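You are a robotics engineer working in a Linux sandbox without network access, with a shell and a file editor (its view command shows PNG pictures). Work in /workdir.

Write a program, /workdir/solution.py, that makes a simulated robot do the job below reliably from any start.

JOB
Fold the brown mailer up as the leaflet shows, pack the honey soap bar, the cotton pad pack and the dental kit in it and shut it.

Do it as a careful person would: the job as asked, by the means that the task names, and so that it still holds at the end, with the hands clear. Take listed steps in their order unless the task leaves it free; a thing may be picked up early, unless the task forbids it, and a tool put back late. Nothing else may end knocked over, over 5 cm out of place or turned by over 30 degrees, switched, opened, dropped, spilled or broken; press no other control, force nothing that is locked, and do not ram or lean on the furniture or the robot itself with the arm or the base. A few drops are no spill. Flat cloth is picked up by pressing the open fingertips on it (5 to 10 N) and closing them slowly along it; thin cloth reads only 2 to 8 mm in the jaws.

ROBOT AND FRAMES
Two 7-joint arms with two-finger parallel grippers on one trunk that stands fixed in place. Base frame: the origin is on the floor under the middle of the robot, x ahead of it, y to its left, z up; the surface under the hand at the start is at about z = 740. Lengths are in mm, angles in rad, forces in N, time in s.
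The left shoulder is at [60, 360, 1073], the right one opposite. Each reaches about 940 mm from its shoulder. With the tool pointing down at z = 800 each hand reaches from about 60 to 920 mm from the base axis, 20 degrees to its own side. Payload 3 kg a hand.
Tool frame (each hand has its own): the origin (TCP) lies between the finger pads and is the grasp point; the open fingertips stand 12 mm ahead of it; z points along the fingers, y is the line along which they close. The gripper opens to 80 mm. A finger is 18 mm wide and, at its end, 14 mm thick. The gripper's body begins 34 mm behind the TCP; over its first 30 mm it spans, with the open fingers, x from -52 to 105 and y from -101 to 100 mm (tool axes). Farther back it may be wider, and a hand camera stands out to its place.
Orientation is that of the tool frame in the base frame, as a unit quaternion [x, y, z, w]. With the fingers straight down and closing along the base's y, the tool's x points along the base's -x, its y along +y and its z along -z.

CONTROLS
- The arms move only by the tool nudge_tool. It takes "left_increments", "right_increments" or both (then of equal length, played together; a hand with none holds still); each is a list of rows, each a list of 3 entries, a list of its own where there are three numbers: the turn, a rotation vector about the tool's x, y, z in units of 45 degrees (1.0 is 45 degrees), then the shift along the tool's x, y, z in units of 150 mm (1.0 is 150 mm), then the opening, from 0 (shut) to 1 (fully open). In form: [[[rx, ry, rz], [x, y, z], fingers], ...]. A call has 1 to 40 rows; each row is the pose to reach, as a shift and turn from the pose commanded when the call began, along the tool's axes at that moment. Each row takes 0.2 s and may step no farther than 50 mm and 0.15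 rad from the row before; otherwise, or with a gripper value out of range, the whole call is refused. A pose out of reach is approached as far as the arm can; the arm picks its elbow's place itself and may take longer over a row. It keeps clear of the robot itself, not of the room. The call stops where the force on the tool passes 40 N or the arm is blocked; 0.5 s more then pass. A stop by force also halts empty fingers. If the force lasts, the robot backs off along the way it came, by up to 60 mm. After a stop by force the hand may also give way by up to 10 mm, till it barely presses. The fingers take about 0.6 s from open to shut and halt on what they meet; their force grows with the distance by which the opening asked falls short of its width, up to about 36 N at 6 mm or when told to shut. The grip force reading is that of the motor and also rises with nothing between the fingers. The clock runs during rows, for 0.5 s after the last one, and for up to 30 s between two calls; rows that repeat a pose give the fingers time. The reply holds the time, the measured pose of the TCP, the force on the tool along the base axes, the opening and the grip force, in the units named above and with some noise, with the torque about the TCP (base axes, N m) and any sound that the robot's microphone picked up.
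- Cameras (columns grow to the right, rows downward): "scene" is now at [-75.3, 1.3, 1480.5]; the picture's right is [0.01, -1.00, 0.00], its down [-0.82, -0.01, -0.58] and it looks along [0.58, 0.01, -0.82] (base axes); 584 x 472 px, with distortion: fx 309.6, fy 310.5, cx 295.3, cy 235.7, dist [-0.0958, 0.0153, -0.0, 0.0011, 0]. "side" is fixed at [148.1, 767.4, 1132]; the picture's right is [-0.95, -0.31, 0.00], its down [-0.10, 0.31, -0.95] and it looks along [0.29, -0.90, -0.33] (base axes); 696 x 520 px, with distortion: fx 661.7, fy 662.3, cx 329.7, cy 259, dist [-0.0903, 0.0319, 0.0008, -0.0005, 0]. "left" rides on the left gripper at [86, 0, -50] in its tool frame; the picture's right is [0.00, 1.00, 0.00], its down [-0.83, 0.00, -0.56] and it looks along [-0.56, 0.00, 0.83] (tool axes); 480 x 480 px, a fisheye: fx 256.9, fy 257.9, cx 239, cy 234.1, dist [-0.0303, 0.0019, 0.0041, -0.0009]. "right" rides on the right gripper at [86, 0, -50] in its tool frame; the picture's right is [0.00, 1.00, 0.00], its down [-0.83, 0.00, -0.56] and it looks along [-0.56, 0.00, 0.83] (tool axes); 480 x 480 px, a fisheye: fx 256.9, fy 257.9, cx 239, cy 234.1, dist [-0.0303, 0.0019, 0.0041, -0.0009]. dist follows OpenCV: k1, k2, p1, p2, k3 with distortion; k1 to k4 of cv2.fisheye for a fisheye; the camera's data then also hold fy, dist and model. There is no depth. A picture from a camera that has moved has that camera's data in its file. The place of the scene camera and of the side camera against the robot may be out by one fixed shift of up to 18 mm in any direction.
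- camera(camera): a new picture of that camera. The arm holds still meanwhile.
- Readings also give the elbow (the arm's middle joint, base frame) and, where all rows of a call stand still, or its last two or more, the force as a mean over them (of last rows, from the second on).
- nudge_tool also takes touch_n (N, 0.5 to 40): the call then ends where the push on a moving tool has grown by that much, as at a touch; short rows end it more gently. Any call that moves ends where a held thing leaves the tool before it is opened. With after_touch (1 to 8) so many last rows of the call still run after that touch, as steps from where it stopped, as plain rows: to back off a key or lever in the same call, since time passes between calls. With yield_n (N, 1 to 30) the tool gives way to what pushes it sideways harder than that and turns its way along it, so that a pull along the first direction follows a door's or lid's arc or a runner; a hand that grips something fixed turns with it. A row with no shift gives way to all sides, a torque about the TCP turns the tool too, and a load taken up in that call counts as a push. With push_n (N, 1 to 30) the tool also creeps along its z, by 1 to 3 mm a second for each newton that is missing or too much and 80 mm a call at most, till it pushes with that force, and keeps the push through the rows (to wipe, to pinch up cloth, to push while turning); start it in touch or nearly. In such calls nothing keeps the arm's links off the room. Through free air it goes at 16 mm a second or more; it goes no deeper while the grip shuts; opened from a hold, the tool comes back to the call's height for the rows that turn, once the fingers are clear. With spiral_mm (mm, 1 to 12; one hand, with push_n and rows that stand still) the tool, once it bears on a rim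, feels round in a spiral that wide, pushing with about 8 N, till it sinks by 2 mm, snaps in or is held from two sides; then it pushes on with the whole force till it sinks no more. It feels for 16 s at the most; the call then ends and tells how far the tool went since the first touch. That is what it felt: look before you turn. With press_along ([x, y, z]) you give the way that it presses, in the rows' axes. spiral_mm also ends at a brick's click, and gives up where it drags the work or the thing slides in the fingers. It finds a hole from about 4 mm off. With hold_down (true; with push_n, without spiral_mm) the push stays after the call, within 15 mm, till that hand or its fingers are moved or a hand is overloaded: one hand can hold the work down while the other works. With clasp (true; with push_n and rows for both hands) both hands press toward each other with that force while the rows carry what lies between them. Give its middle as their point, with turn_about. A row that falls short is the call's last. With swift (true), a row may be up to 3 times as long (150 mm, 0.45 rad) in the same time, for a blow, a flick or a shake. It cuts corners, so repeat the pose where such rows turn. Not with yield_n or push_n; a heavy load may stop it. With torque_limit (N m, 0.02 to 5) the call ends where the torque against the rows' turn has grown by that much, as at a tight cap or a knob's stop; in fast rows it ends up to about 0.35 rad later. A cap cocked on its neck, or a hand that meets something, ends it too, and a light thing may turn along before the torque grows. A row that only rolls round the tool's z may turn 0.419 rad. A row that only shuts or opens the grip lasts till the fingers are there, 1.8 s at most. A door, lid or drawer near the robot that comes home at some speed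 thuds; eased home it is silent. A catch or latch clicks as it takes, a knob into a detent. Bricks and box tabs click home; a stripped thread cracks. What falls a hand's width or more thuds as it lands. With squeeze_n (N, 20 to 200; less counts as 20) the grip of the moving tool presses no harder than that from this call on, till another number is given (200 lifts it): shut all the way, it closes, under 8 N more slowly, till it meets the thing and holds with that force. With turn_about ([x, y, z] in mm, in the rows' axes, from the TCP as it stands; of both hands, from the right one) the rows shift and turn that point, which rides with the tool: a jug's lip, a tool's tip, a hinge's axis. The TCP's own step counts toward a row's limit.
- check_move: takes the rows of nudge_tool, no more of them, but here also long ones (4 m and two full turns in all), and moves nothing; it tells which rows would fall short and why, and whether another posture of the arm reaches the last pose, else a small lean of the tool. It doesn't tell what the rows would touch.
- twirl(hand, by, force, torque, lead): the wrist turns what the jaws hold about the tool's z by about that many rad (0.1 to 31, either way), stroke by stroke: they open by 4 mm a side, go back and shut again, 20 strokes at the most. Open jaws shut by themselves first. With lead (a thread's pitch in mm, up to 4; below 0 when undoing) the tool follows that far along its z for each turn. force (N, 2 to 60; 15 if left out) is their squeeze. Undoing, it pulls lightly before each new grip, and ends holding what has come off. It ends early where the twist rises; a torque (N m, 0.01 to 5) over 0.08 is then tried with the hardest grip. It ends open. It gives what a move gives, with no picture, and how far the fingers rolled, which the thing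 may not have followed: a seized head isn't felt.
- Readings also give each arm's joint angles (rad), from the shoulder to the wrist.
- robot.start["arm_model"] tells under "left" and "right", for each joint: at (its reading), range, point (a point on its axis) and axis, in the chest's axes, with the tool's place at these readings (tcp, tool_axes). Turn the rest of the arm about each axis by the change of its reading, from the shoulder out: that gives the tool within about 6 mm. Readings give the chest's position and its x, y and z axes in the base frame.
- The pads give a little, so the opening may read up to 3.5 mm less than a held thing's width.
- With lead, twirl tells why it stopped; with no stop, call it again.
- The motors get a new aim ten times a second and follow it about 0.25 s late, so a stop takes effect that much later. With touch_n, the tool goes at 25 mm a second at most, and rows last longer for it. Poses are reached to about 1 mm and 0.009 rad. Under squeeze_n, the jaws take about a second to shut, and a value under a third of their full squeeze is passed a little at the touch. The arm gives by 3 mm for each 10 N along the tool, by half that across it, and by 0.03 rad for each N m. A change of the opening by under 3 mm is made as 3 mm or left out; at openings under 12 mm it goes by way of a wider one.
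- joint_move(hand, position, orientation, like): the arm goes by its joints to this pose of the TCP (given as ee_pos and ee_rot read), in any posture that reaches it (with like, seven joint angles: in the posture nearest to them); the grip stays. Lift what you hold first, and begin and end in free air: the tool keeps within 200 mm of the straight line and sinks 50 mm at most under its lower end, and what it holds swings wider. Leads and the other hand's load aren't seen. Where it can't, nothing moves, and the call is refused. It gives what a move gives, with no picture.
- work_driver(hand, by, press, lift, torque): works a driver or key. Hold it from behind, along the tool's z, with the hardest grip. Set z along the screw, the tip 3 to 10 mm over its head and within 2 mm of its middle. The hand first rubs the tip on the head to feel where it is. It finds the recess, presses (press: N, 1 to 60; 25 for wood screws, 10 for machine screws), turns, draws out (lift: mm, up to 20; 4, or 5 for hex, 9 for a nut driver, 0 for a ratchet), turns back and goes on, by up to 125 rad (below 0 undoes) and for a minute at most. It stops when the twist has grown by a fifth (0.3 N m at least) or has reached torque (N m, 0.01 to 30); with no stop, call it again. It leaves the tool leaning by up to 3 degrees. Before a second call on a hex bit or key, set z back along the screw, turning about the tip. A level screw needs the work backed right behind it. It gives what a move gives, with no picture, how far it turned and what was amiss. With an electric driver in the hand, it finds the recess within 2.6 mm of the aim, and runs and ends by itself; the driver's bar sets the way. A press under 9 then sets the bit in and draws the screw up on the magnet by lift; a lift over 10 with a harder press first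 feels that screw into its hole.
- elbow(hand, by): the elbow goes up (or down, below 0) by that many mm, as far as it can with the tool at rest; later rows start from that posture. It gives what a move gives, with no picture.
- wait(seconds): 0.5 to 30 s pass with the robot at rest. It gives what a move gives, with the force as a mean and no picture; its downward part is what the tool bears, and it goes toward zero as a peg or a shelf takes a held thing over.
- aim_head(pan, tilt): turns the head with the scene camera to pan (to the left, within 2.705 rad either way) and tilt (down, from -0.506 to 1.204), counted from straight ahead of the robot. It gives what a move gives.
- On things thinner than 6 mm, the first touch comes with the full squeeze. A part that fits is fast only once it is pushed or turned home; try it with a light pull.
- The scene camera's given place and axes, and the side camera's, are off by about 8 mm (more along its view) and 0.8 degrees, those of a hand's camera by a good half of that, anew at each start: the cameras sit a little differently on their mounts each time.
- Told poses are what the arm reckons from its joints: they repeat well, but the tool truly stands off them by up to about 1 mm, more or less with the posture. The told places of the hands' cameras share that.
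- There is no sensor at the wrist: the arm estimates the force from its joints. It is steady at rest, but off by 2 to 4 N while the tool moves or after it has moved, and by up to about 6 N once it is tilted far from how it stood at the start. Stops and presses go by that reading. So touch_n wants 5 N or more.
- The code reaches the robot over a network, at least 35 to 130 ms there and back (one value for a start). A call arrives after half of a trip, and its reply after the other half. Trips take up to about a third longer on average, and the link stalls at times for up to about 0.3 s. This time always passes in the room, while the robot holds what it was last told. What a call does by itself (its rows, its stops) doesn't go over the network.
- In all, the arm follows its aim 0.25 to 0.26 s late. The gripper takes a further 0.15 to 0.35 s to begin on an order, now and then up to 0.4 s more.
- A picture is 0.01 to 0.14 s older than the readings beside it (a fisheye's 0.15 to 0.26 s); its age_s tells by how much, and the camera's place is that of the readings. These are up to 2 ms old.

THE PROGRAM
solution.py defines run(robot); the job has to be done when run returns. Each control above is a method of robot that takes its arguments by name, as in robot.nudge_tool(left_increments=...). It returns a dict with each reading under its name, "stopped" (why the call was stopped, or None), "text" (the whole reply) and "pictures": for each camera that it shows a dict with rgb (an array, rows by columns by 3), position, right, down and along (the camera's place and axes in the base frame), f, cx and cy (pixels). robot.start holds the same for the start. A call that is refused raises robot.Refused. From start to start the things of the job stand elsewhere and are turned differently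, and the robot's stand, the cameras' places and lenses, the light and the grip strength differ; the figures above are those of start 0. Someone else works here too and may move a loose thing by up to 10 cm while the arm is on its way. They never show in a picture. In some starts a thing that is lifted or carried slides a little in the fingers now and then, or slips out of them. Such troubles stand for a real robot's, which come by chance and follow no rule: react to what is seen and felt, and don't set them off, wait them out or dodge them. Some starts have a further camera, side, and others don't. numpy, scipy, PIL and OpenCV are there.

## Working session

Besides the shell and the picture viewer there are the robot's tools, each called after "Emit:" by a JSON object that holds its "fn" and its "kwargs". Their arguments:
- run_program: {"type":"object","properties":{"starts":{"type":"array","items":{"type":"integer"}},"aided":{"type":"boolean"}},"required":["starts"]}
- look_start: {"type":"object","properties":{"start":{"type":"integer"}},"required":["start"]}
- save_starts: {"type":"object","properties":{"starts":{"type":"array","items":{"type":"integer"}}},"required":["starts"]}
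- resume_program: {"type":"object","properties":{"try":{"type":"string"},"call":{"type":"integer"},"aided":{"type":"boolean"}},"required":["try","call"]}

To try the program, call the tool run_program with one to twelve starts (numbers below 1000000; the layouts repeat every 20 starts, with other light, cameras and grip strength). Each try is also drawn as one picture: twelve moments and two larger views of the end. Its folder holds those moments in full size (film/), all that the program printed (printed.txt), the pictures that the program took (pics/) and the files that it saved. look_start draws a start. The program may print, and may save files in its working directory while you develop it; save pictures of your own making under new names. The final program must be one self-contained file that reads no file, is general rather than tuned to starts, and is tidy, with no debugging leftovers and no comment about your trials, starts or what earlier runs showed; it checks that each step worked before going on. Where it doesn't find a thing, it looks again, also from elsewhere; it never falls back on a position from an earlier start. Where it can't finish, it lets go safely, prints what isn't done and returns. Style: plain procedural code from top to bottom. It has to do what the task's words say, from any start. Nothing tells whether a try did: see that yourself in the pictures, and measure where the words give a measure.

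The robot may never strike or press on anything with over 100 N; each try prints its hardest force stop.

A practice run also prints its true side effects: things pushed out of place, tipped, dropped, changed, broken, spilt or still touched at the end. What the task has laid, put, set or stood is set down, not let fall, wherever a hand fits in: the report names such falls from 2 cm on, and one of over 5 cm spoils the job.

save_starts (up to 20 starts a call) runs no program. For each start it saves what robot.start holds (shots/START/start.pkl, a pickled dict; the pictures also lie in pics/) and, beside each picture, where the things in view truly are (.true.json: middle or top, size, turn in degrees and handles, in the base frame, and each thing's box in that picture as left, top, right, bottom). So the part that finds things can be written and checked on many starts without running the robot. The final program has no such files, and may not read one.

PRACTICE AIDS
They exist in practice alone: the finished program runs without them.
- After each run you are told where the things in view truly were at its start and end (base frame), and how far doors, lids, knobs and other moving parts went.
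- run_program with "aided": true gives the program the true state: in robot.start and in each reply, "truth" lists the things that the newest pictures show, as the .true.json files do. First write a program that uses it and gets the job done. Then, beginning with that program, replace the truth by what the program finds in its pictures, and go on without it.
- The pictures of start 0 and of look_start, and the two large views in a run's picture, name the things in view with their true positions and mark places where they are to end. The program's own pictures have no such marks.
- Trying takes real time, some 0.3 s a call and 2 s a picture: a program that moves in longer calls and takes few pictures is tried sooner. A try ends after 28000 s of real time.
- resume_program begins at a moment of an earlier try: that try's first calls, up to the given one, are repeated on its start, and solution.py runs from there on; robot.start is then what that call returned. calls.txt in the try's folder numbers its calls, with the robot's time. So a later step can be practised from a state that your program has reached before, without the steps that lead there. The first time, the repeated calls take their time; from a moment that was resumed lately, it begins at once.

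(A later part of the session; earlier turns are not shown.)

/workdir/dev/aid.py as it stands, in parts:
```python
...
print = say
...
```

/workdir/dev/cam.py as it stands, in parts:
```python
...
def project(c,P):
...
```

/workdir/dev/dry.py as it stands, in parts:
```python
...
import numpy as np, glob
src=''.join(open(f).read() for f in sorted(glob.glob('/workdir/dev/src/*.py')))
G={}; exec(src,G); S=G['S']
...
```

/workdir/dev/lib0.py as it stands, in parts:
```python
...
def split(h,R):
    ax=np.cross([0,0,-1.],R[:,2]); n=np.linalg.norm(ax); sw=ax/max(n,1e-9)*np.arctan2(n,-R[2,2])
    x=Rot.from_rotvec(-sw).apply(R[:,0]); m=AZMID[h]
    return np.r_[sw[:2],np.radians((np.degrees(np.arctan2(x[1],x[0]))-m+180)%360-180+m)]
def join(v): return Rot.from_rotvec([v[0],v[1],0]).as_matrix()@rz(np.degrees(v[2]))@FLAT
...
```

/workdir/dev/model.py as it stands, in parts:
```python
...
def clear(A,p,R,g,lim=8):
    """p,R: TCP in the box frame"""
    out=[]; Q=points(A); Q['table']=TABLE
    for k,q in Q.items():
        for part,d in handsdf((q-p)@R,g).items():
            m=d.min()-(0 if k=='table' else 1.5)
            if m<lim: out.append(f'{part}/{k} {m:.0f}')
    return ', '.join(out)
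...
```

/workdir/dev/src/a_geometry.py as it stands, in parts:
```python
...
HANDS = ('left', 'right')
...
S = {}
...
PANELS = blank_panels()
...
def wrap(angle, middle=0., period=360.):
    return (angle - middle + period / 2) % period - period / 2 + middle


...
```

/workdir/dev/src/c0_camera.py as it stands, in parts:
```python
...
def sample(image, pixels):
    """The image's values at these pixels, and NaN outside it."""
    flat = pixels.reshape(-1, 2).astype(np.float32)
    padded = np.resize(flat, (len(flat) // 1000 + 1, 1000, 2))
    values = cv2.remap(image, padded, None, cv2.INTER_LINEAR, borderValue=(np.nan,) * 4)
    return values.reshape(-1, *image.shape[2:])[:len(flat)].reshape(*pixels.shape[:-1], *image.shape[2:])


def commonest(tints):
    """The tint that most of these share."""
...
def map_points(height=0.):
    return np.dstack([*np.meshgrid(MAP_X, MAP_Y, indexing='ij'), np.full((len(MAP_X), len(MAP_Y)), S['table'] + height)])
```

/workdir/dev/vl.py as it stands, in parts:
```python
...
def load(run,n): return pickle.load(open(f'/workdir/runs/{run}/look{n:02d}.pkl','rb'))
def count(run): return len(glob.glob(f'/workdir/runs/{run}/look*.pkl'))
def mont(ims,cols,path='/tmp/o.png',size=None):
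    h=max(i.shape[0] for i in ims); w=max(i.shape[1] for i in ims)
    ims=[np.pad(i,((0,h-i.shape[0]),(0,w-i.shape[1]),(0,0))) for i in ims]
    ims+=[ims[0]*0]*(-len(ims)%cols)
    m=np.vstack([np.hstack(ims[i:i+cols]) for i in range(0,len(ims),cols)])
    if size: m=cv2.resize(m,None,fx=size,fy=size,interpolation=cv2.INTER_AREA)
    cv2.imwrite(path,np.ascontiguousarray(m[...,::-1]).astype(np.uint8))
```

```bash
cd /workdir; cat dev/aid.py dev/aid_truth.py dev/vl.py dev/build.sh dev/res.sh dev/_res.py dev/g.sh dev/sum.sh
```

```text
# ---------------------------------------------------------------- DEV AID
import pickle, sys, traceback
TR = {}
NAMES = {'front': 'front wall', 'back': 'back wall', 'lid': 'lid', 'tuck': 'tuck flap'}
for _h in HANDS:
    NAMES.update({f'{_h} front ear': f'{_h} front ear', f'{_h} back ear': f'{_h} back ear', f'{_h} wall': f'{_h} outer wall',
                  f'{_h} top': f'{_h} wall top', f'{_h} inner': f'{_h} inner wall', f'{_h} wing': f'{_h} lid wing'})
SHORT = {k: (k[0].upper() if ' ' not in k else ''.join(w[0] for w in k.replace('wing', 'g').replace('wall', 'o').split())) for k in NAMES}
LOG = {'calls': 0, 'n': 0, 'fresh': set()}
np.set_printoptions(precision=1, suppress=True, linewidth=200)
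_note = note


def true_folds():
    return {k: TR['brown mailer ' + v]['now'] for k, v in NAMES.items() if 'brown mailer ' + v in TR}


def state():
    m = TR.get('brown mailer')
    return (' '.join(f'{SHORT[k]}={v:.0f}' for k, v in true_folds().items() if abs(v) > 1.5)
            + (f" M{[int(v) for v in m['centre']]} y{m['yaw']:.0f} t{m['tilt']}" if m else ''))


def note(reading):
    _note(reading)
    f = sys._getframe(1)
    names = []
    while f and f.f_code.co_name != 'attempt' and len(names) < 4:
        names.append(f'{f.f_code.co_name}:{f.f_lineno}' if f.f_code.co_name not in ('move', 'wait') else '')
        f = f.f_back
    extra = [l for l in reading['text'].split('\n') if not l.startswith(('clock', 'left_', 'right_', 'chest', 'head ', 'stops so', 'left joints', 'right joints'))]
    hands = ''
    if 'place' in S and not reading.get('pictures'):
        o, T = mailer_frame()
        for h in HANDS:
            p, R = measured(h)
            F = T.T @ np.array(reading[h + '_wrist_force'])
            if p[2] < S['table'] + 240:
                hands += f" |{h[0]} {np.rint(T.T @ (p + R @ TIPS - o)).astype(int)} F{np.rint(F).astype(int)} w{width(h):.{1 if width(h) < 15 else 0}f} q{np.array(reading[h + '_joint angles'])[[2, 4, 5, 6]]}"
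    LOG['file'].write(f"{LOG['calls']} t{reading['clock']:.0f} {' '.join(n for n in names if n)}{hands} {state()} {'!! ' + ' '.join(extra)[:200] if extra else ''}\n")
    LOG['file'].flush()
    return reading


def true_place():
    m = TR['brown mailer']
    place = np.array([*m['centre'][:2], m['yaw']], float)
    return place


def keep(what, views):
    LOG['n'] += 1
    pickle.dump({'what': what, 'call': LOG['calls'], 'truth': dict(TR), 'fresh': set(LOG['fresh']),
                 'views': [{k: v for k, v in view.items() if k != 'tint'} for view in views],
                 'S': {k: v for k, v in S.items() if k not in ('robot', 'reading')}}, open(f"look{LOG['n']:02d}.pkl", 'wb'))


def say(*a):
    line = ' '.join(str(x) for x in a)
    LOG['file'].write('## ' + line + '\n')
    LOG['file'].flush()


print = say


def from_truth():
    S['place'] = true_place()
    S['fold'].update(true_folds())
    for name in GOODS:
        if name in TR:
            S['goods'][name] = np.array([*TR[name]['centre'], TR[name]['yaw']], float)


def goods_text():
    o, T = mailer_frame(true_place())
    return ' '.join(f"{n.split()[1]}{np.rint(T.T @ (np.array(TR[n]['centre']) - o)).astype(int)}y{wrap(TR[n]['yaw'] - true_place()[2], 0, 180):.0f}t{TR[n]['tilt']}" for n in GOODS if n in TR)


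_run = run


class Spy:
    def __init__(self, robot):
        self.robot, self.start, self.Refused = robot, robot.start, robot.Refused

    def __getattr__(self, name):
        def call(**kw):
            LOG['calls'] += 1
            reading = getattr(self.robot, name)(**kw)
            for t in reading.get('truth', []):
                TR[t['name']] = t
                LOG['fresh'].add(t['name'])
            return reading
        return call


def run(robot):
    LOG['file'] = open('log.txt', 'w')
    for t in robot.start.get('truth', []):
        TR[t['name']] = t
    try:
        _run(Spy(robot))
    except SystemExit:
        pass
    except Exception:
        say(traceback.format_exc()[-900:])


def look(what=''):
    LOG['fresh'] = set()
    park()
    views = [shoot(c) for c in ('scene', 'left', 'right')]
    keep(what, views)
    from_truth()
    stale = [SHORT[k] for k, v in NAMES.items() if 'brown mailer ' + v not in LOG['fresh']]
    say(f"LOOK{LOG['n']} c{LOG['calls']} t{S['reading']['clock']:.0f} {what}:", state(), 'stale', *stale, goods_text() if 'pack' in what or 'lid' in what else '')


def look_at_good(name):
    keep('hover ' + name, [shoot('left')])
    from_truth()


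def survey():
    from_truth()
    move({hand: (np.array([420, -SIDE[hand] * 440, 1050.]), parked(hand)[1], 80) for hand in HANDS})
    views = [shoot('scene')]
    map_table(views[0])
    origin = mailer_frame()[0] + mailer_frame()[1] @ (0, 50, 0)
    for ahead, aside, height, bearing, lean in ((-60, 190, 250, 130, 0), (60, 170, 200, 80, -8), (-30, 240, 282, 110, 0)):
        move({hand: (origin + (ahead, -SIDE[hand] * aside, height), leaning(rz(-SIDE[hand] * bearing) @ X, lean), 80) for hand in HANDS})
        views += [shoot(hand) for hand in HANDS]
    keep('survey', views)
    look('start')
    say('places', *[(s, best_place(s)) for s in STAGES], 'slide', slide_needed())
"""offline loader for look pickles"""
import sys,pickle,glob,os; sys.path[:0]=['/workdir','/workdir/dev']
import numpy as np, cv2
def load(run,n): return pickle.load(open(f'/workdir/runs/{run}/look{n:02d}.pkl','rb'))
def count(run): return len(glob.glob(f'/workdir/runs/{run}/look*.pkl'))
def mont(ims,cols,path='/tmp/o.png',size=None):
    h=max(i.shape[0] for i in ims); w=max(i.shape[1] for i in ims)
    ims=[np.pad(i,((0,h-i.shape[0]),(0,w-i.shape[1]),(0,0))) for i in ims]
    ims+=[ims[0]*0]*(-len(ims)%cols)
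    m=np.vstack([np.hstack(ims[i:i+cols]) for i in range(0,len(ims),cols)])
    if size: m=cv2.resize(m,None,fx=size,fy=size,interpolation=cv2.INTER_AREA)
    cv2.imwrite(path,np.ascontiguousarray(m[...,::-1]).astype(np.uint8))
#!/bin/bash
# usage: dev/build.sh [extra dev files...]
cd /workdir/dev
cat src/*.py "$@" > /workdir/solution.py
python3 -m py_compile /workdir/solution.py && python3 -m pyflakes /workdir/solution.py 2>/dev/null
#!/bin/bash
# usage: res.sh RUN_startN lookNumber 'first step' 'last step' [extra files]; builds a resumable solution.py
cat > /workdir/dev/_res.py <<P


def survey():
    d = pickle.load(open('/workdir/runs/$1/look$(printf %02d $2).pkl', 'rb'))
    aim = S['aim']
    S.update(d['S'])
    S['aim'] = {h: (*aim[h][:2], d['S']['aim'][h][2]) for h in HANDS}
    TR.update({k: v for k, v in d['truth'].items()})
    from_truth()


_attempt = attempt


def attempt(what, *a, **k):
    LOG['on'] = LOG.get('on') or '$3' in what
    if LOG['on']:
        _attempt(what, *a, **k)
        if '$4' and '$4' in what:
            raise SystemExit
P
/workdir/dev/build.sh aid.py aid_truth.py _res.py ${@:5}
python3 -c "
import pickle; d=pickle.load(open('/workdir/runs/$1/look$(printf %02d $2).pkl','rb')); print('resume at call',d['call'],d['what'])"


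def survey():
    d = pickle.load(open('/workdir/runs/075_start20/look21.pkl', 'rb'))
    aim = S['aim']
    S.update(d['S'])
    S['aim'] = {h: (*aim[h][:2], d['S']['aim'][h][2]) for h in HANDS}
    TR.update({k: v for k, v in d['truth'].items()})
    from_truth()


_attempt = attempt


def attempt(what, *a, **k):
    LOG['on'] = LOG.get('on') or 'put the tuck' in what
    if LOG['on']:
        _attempt(what, *a, **k)
        if '' and '' in what:
            raise SystemExit
#!/bin/bash
# usage: g.sh RUN_startN regex [width]
grep -E "$2" /workdir/runs/$1/log.txt | sed -E 's/q\[[^]]*\]//g; s/ +/ /g; s/\[ /[/g; s/ [lr](fe|be|o|t|i)=[-0-9]+//g; s/; the commanded.*//; s/ F=(89|9[012]) B=(89|9[012])//; s/ lg=9. rg=9.//; s/, 74[01]\]/]/; s/ stale.*$//; s/stopped in row/row/; s/the force on the tool//' | cut -c1-${3:-170}
#!/bin/bash
# usage: sum.sh RUN  -> looks and trouble of each start
for d in /workdir/runs/$1_*/; do echo "=== $d"; grep -E '^##|!!' $d/log.txt | grep -v 'as much as\|changed by as m\|^## places\|start:' | sed -E 's/ stale( [a-zA-Z]{1,3})*( |$)/ /; s/q\[[^]]*\]//g; s/\(the readings are from.*//; s/ +/ /g; s/\[ /[/g; s/^## LOOK/L/; s/, 74[0-2]\]/]/' | python3 -c "
import sys,re
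last={}
for l in sys.stdin:
    def f(m):
        k,v=m.group(1),int(m.group(2)); o=last.get(k); 
        if o is not None and abs(o-v)<3: return ''
        last[k]=v; return m.group(0)
    print(re.sub(r' ([a-zA-Z]{1,3})=(-?\d+)',f,l.rstrip())[:${2:-230}])
"; done
```

```bash
cd /workdir; python3 -c "
from dev.vl import *
r='075_start24'
print([(n,load(r,n)['what']) for n in range(1,count(r)+1)])
d=load(r,1); print([ (v['name'],v['rgb'].shape) for v in d['views']], d['views'][0].keys())
ims=[v['rgb'] for v in d['views']]
mont(ims,4,size=0.8)
for k,v in d['truth'].items(): print(k,{a:b for a,b in v.items() if a!='name'})
" | cut -c1-260
```

```text
[(1, 'survey'), (2, 'start'), (3, 'fold up the front wall'), (4, 'fold up the back wall'), (5, 'fold in the right ears'), (6, 'fold in the left ears'), (7, 'crease the right side'), (8, 'lock the right side'), (9, 'crease the left side'), (10, 'lock the left s
[('scene', (472, 584, 3)), ('left', (480, 480, 3)), ('right', (480, 480, 3)), ('left', (480, 480, 3)), ('right', (480, 480, 3)), ('left', (480, 480, 3)), ('right', (480, 480, 3))] dict_keys(['position', 'right', 'down', 'along', 'f', 'cx', 'cy', 'fy', 'dist', 
brown mailer {'centre': [509.0, -272.0, 741.0], 'size': [196.0, 115.0, 3.0], 'yaw': -71.0, 'tilt': 0, 'foot_top_z': [740.0, 743.0]}
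honey soap bar {'centre': [676.0, 138.0, 753.0], 'size': [66.0, 44.0, 18.0], 'yaw': 124.0, 'tilt': 0, 'foot_top_z': [744.0, 762.0]}
brown mailer inside {'top': [513.0, -270.0, 743.0], 'size': [152.0, 88.0], 'yaw': -71.0}
cotton pad pack {'centre': [599.0, 104.0, 752.0], 'size': [58.0, 46.0, 17.0], 'yaw': 117.0, 'tilt': 0, 'foot_top_z': [744.0, 761.0]}
dental kit {'centre': [532.0, 75.0, 752.0], 'size': [105.0, 28.0, 17.0], 'yaw': 111.0, 'tilt': 0, 'foot_top_z': [744.0, 761.0]}
welcome goods tray {'centre': [607.0, 108.0, 744.0], 'size': [160.0, 250.0, 8.0], 'yaw': 114.0, 'tilt': 0, 'foot_top_z': [740.0, 748.0]}
brown mailer front wall {'centre': [424.0, -301.0, 741.0], 'moves': 'turns', 'axis': [-0.33, 0.94, 0.0], 'pivot': [454.0, -291.0, 741.0], 'now': 0.0, 'shut_open': [90.0, 0.0]}
brown mailer back wall {'centre': [594.0, -242.0, 741.0], 'moves': 'turns', 'axis': [0.33, -0.94, 0.0], 'pivot': [563.0, -253.0, 741.0], 'now': -0.0, 'shut_open': [90.0, 0.0]}
brown mailer right outer wall {'centre': [552.0, -395.0, 741.0], 'moves': 'turns', 'axis': [-0.94, -0.33, 0.0], 'pivot': [541.0, -364.0, 741.0], 'now': -0.0, 'shut_open': [90.0, 0.0]}
brown mailer right front ear {'centre': [465.0, -415.0, 741.0], 'handles': [[475.0, -432.0, 741.0]], 'moves': 'turns', 'axis': [-0.94, -0.33, 0.0], 'pivot': [454.0, -391.0, 741.0], 'now': -0.0, 'shut_open': [90.0, 0.0]}
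brown mailer right back ear {'centre': [632.0, -356.0, 741.0], 'handles': [[635.0, -376.0, 741.0]], 'moves': 'turns', 'axis': [-0.94, -0.33, 0.0], 'pivot': [626.0, -331.0, 741.0], 'now': 0.0, 'shut_open': [90.0, 0.0]}
brown mailer right wall top {'centre': [564.0, -429.0, 741.0], 'moves': 'turns', 'axis': [-0.94, -0.33, 0.0], 'pivot': [563.0, -426.0, 741.0], 'now': 0.0, 'shut_open': [90.0, 0.0]}
brown mailer left outer wall {'centre': [466.0, -148.0, 741.0], 'moves': 'turns', 'axis': [0.94, 0.33, 0.0], 'pivot': [476.0, -179.0, 741.0], 'now': -0.0, 'shut_open': [90.0, 0.0]}
brown mailer left front ear {'centre': [385.0, -187.0, 741.0], 'handles': [[382.0, -167.0, 741.0]], 'moves': 'turns', 'axis': [0.94, 0.33, 0.0], 'pivot': [392.0, -212.0, 741.0], 'now': -0.0, 'shut_open': [90.0, 0.0]}
brown mailer left back ear {'centre': [553.0, -129.0, 741.0], 'handles': [[542.0, -111.0, 741.0]], 'moves': 'turns', 'axis': [0.94, 0.33, 0.0], 'pivot': [563.0, -152.0, 741.0], 'now': 0.0, 'shut_open': [90.0, 0.0]}
brown mailer right inner wall {'centre': [575.0, -463.0, 741.0], 'handles': [[583.0, -485.0, 741.0]], 'moves': 'turns', 'axis': [-0.94, -0.33, 0.0], 'pivot': [565.0, -432.0, 741.0], 'now': 0.0, 'shut_open': [90.0, 0.0]}
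brown mailer right lid wing {'centre': [714.0, -318.0, 741.0], 'handles': [[733.0, -336.0, 741.0]], 'moves': 'turns', 'axis': [-0.94, -0.33, 0.0], 'pivot': [704.0, -296.0, 741.0], 'now': 0.0, 'shut_open': [90.0, 0.0]}
brown mailer left inner wall {'centre': [442.0, -81.0, 741.0], 'handles': [[434.0, -58.0, 741.0]], 'moves': 'turns', 'axis': [0.94, 0.33, 0.0], 'pivot': [453.0, -111.0, 741.0], 'now': 0.0, 'shut_open': [90.0, 0.0]}
brown mailer left wall top {'centre': [454.0, -114.0, 741.0], 'moves': 'turns', 'axis': [0.94, 0.33, 0.0], 'pivot': [455.0, -118.0, 741.0], 'now': 0.0, 'shut_open': [90.0, 0.0]}
brown mailer left lid wing {'centre': [641.0, -108.0, 741.0], 'handles': [[644.0, -82.0, 741.0]], 'moves': 'turns', 'axis': [0.94, 0.33, 0.0], 'pivot': [647.0, -131.0, 741.0], 'now': 0.0, 'shut_open': [90.0, 0.0]}
brown mailer lid {'centre': [677.0, -213.0, 741.0], 'moves': 'turns', 'axis': [0.33, -0.94, 0.0], 'pivot': [624.0, -231.0, 741.0], 'now': -0.0, 'shut_open': [90.0, 0.0]}
```

View /tmp/o.png

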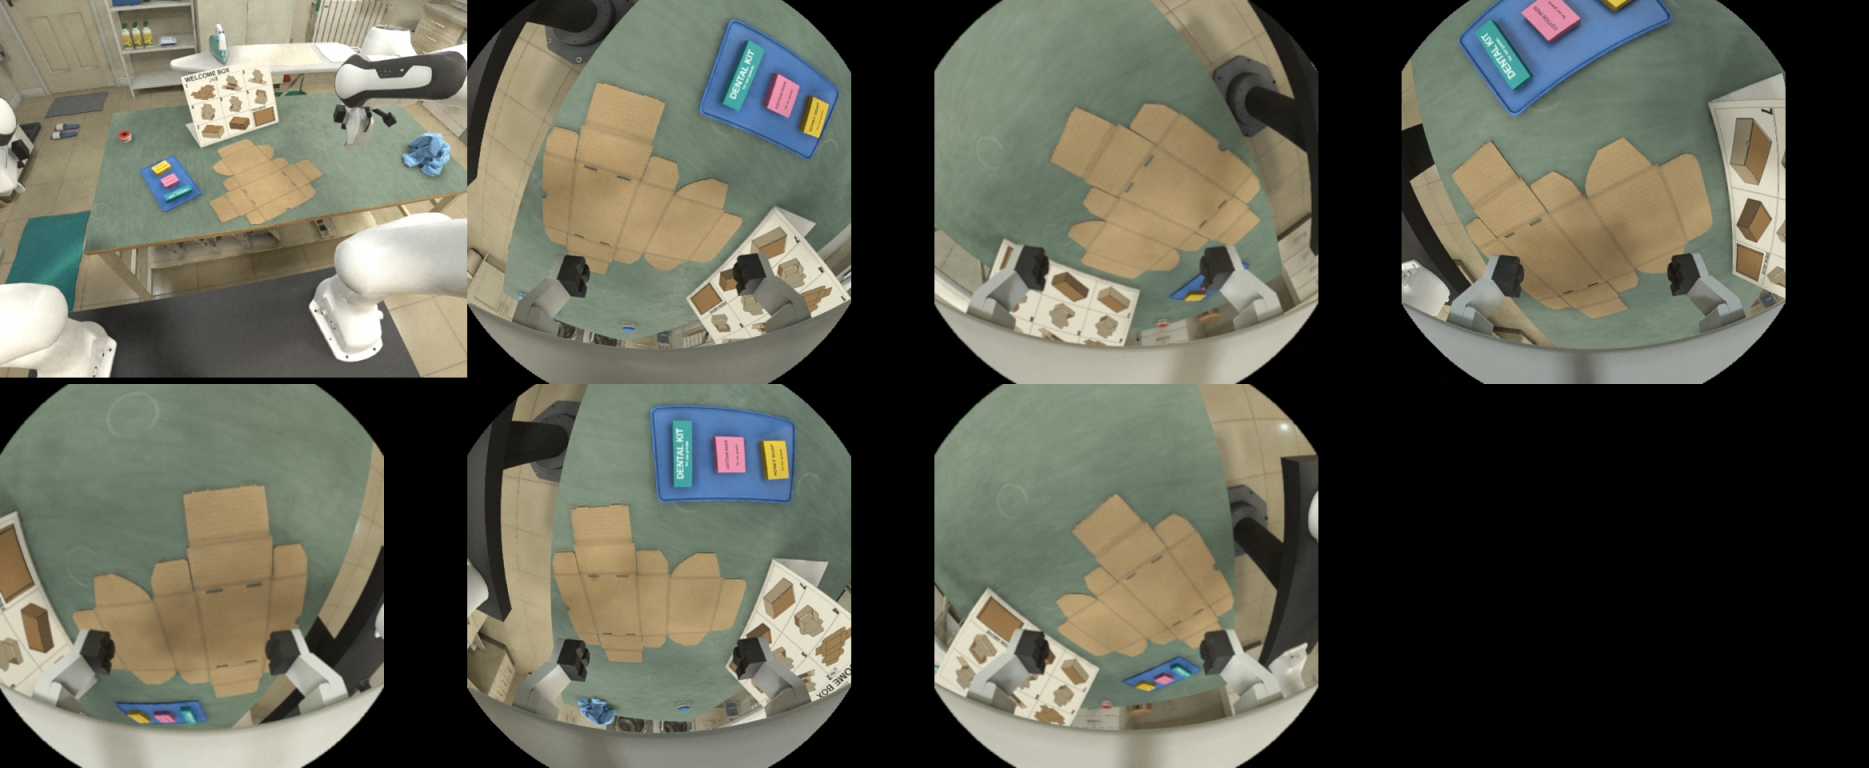

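```bash
cd /workdir; python3 -c "
from dev.vl import *
r='075_start24'
print([(n,load(r,n)['what']) for n in range(9,count(r)+1)])
ims=[]
for n in (4,6,8,11,17,19,20,21):
    d=load(r,n); ims+=[v['rgb'][:, 52:532] if v['name']=='scene' else v['rgb'] for v in d['views']]
mont(ims,6,size=0.66)
"
```

```text
[(9, 'crease the left side'), (10, 'lock the left side'), (11, 'bend the lid back'), (12, 'hover honey soap bar'), (13, 'pack the honey soap bar'), (14, 'hover cotton pad pack'), (15, 'pack the cotton pad pack'), (16, 'hover dental kit'), (17, 'pack the dental kit'), (18, 'move the mailer'), (19, 'fold the right wing'), (20, 'fold the left wing'), (21, 'raise the lid'), (22, 'put the tuck flap in')]
```

View /tmp/o.png

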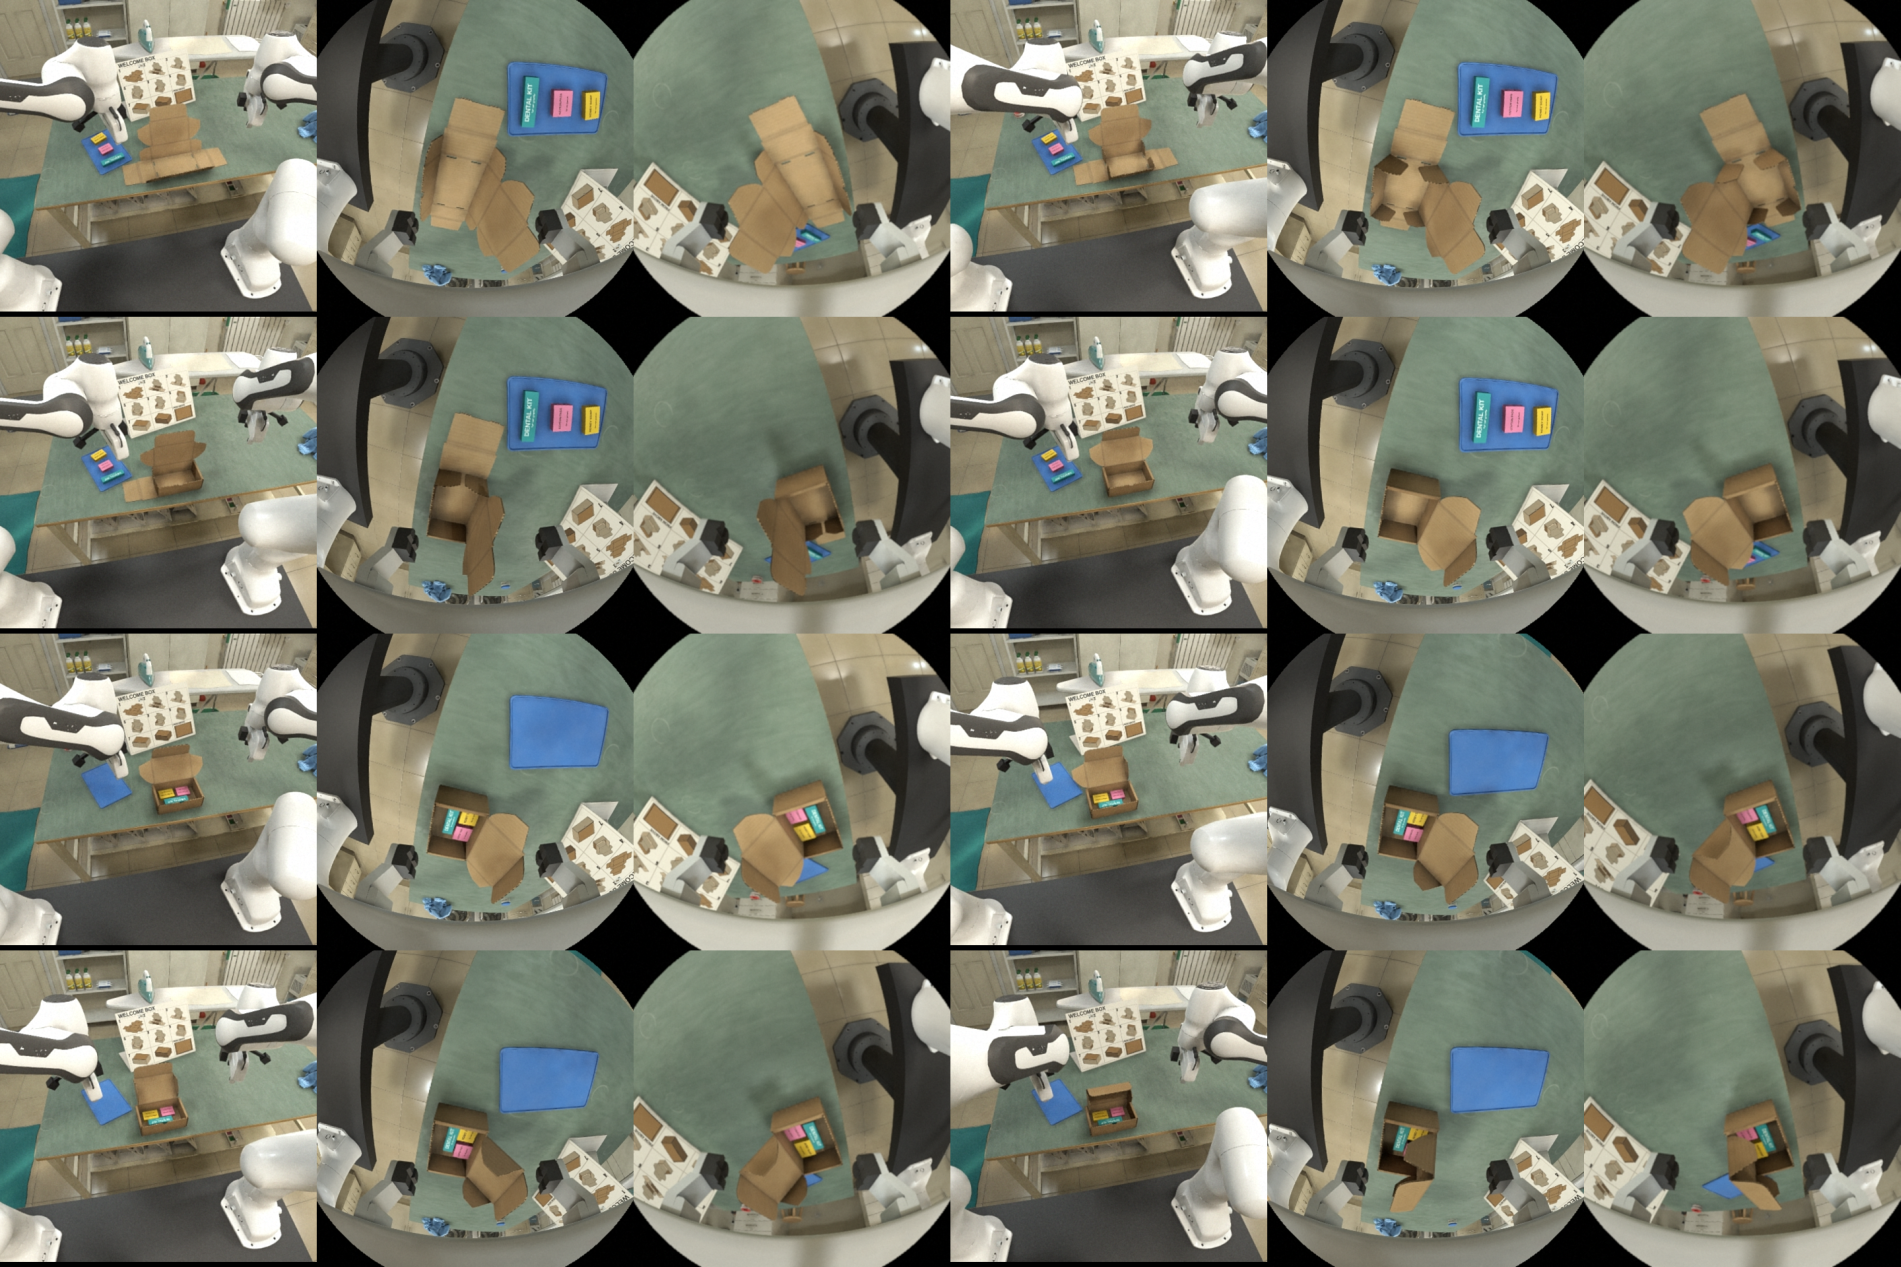

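```bash
cd /workdir; cat > dev/vt.py <<'E'
"""offline vision bench: loads dev/src into a namespace"""
import sys,pickle,glob,os,time; sys.path[:0]=['/workdir','/workdir/dev']
os.environ['OMP_NUM_THREADS']='1'; os.environ['OPENBLAS_NUM_THREADS']='1'
import numpy as np, cv2
cv2.setNumThreads(1)
from vl import *
exec(compile(''.join(open(f).read() for f in sorted(glob.glob('/workdir/dev/src/*.py'))),'src','exec'),globals())
np.set_printoptions(precision=1,suppress=True,linewidth=200)
NAMES = {'front': 'front wall', 'back': 'back wall', 'lid': 'lid', 'tuck': 'tuck flap'}
for _h in HANDS:
    NAMES.update({f'{_h} front ear': f'{_h} front ear', f'{_h} back ear': f'{_h} back ear', f'{_h} wall': f'{_h} outer wall',
                  f'{_h} top': f'{_h} wall top', f'{_h} inner': f'{_h} inner wall', f'{_h} wing': f'{_h} lid wing'})
SHORT = {k: (k[0].upper() if ' ' not in k else ''.join(w[0] for w in k.replace('wing', 'g').replace('wall', 'o').split())) for k in NAMES}
def tinted(view):
    view=dict(view)
    red, green, blue = np.moveaxis(np.log(cv2.GaussianBlur(view['rgb'].astype(np.float32), (0, 0), 0.7) + 4), 2, 0)
    view['tint'] = np.dstack([red - green, blue - green, green])
    return view
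def reset():
    S.clear(); S.update(table=740., goods={}, locked=set(), fold=dict.fromkeys(PANELS,0.), mount={c:np.zeros(6) for c in ('scene',*HANDS)}, tint={})
def tplace(d):
    m=d['truth']['brown mailer']; return np.array([*m['centre'][:2],m['yaw']],float)
def tfolds(d): return {k:d['truth']['brown mailer '+v]['now'] for k,v in NAMES.items() if 'brown mailer '+v in d['truth']}
RUNS=[os.path.basename(p) for p in sorted(glob.glob('/workdir/runs/075_*')+glob.glob('/workdir/runs/066_*'))]
E
python3 - <<'E'
exec(open('/workdir/dev/vt.py').read())
ims=[]
for r,n in (('075_start24',8),('075_start20',17),('075_start33',4),('075_start39',20)):
    reset(); d=load(r,n); S['place']=tplace(d)
    row=[]
    for v in d['views']:
        v=tinted(v); P=map_points(); t=sample(v['tint'],project(v,P))
        tt=commonest(t[(abs(P[...,0]-600)<200)&(abs(P[...,1]+100)<450)])
        rel=v['tint']-tt
        hue=np.degrees(np.arctan2(rel[...,1],rel[...,0])); sat=np.hypot(rel[...,0],rel[...,1])
        a=np.clip(sat/0.33,0,1.2)*np.exp(-(wrap(hue+36)/28)**4)
        a[v['tint'][...,2]<np.log(18)]=0
        ims.append(np.dstack([a*210]*3)[:, :480] if v['name']!='scene' else np.dstack([a*210]*3)[:,52:532])
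        row.append(tt*100)
    print(r,row)
mont(ims,6,size=0.62)
E
```

```text
075_start24 [array([-11. , -13.9, 495.5], dtype=float32), array([-12.2, -13.7, 483.8], dtype=float32), array([-13. , -15.1, 479.4], dtype=float32)]
075_start20 [array([ -6.5, -12.4, 485.1], dtype=float32), array([ -6.7, -15. , 494.2], dtype=float32), array([ -9.7, -14.9, 477.8], dtype=float32)]
075_start33 [array([ -9. ,  -9.3, 481.9], dtype=float32), array([ -8.3, -13.5, 490.7], dtype=float32), array([ 32.6, -35.7, 463.6], dtype=float32)]
075_start39 [array([ -7. , -13.2, 487.8], dtype=float32), array([-12.2, -10.6, 496. ], dtype=float32), array([-12.5, -10.3, 470.3], dtype=float32)]
```

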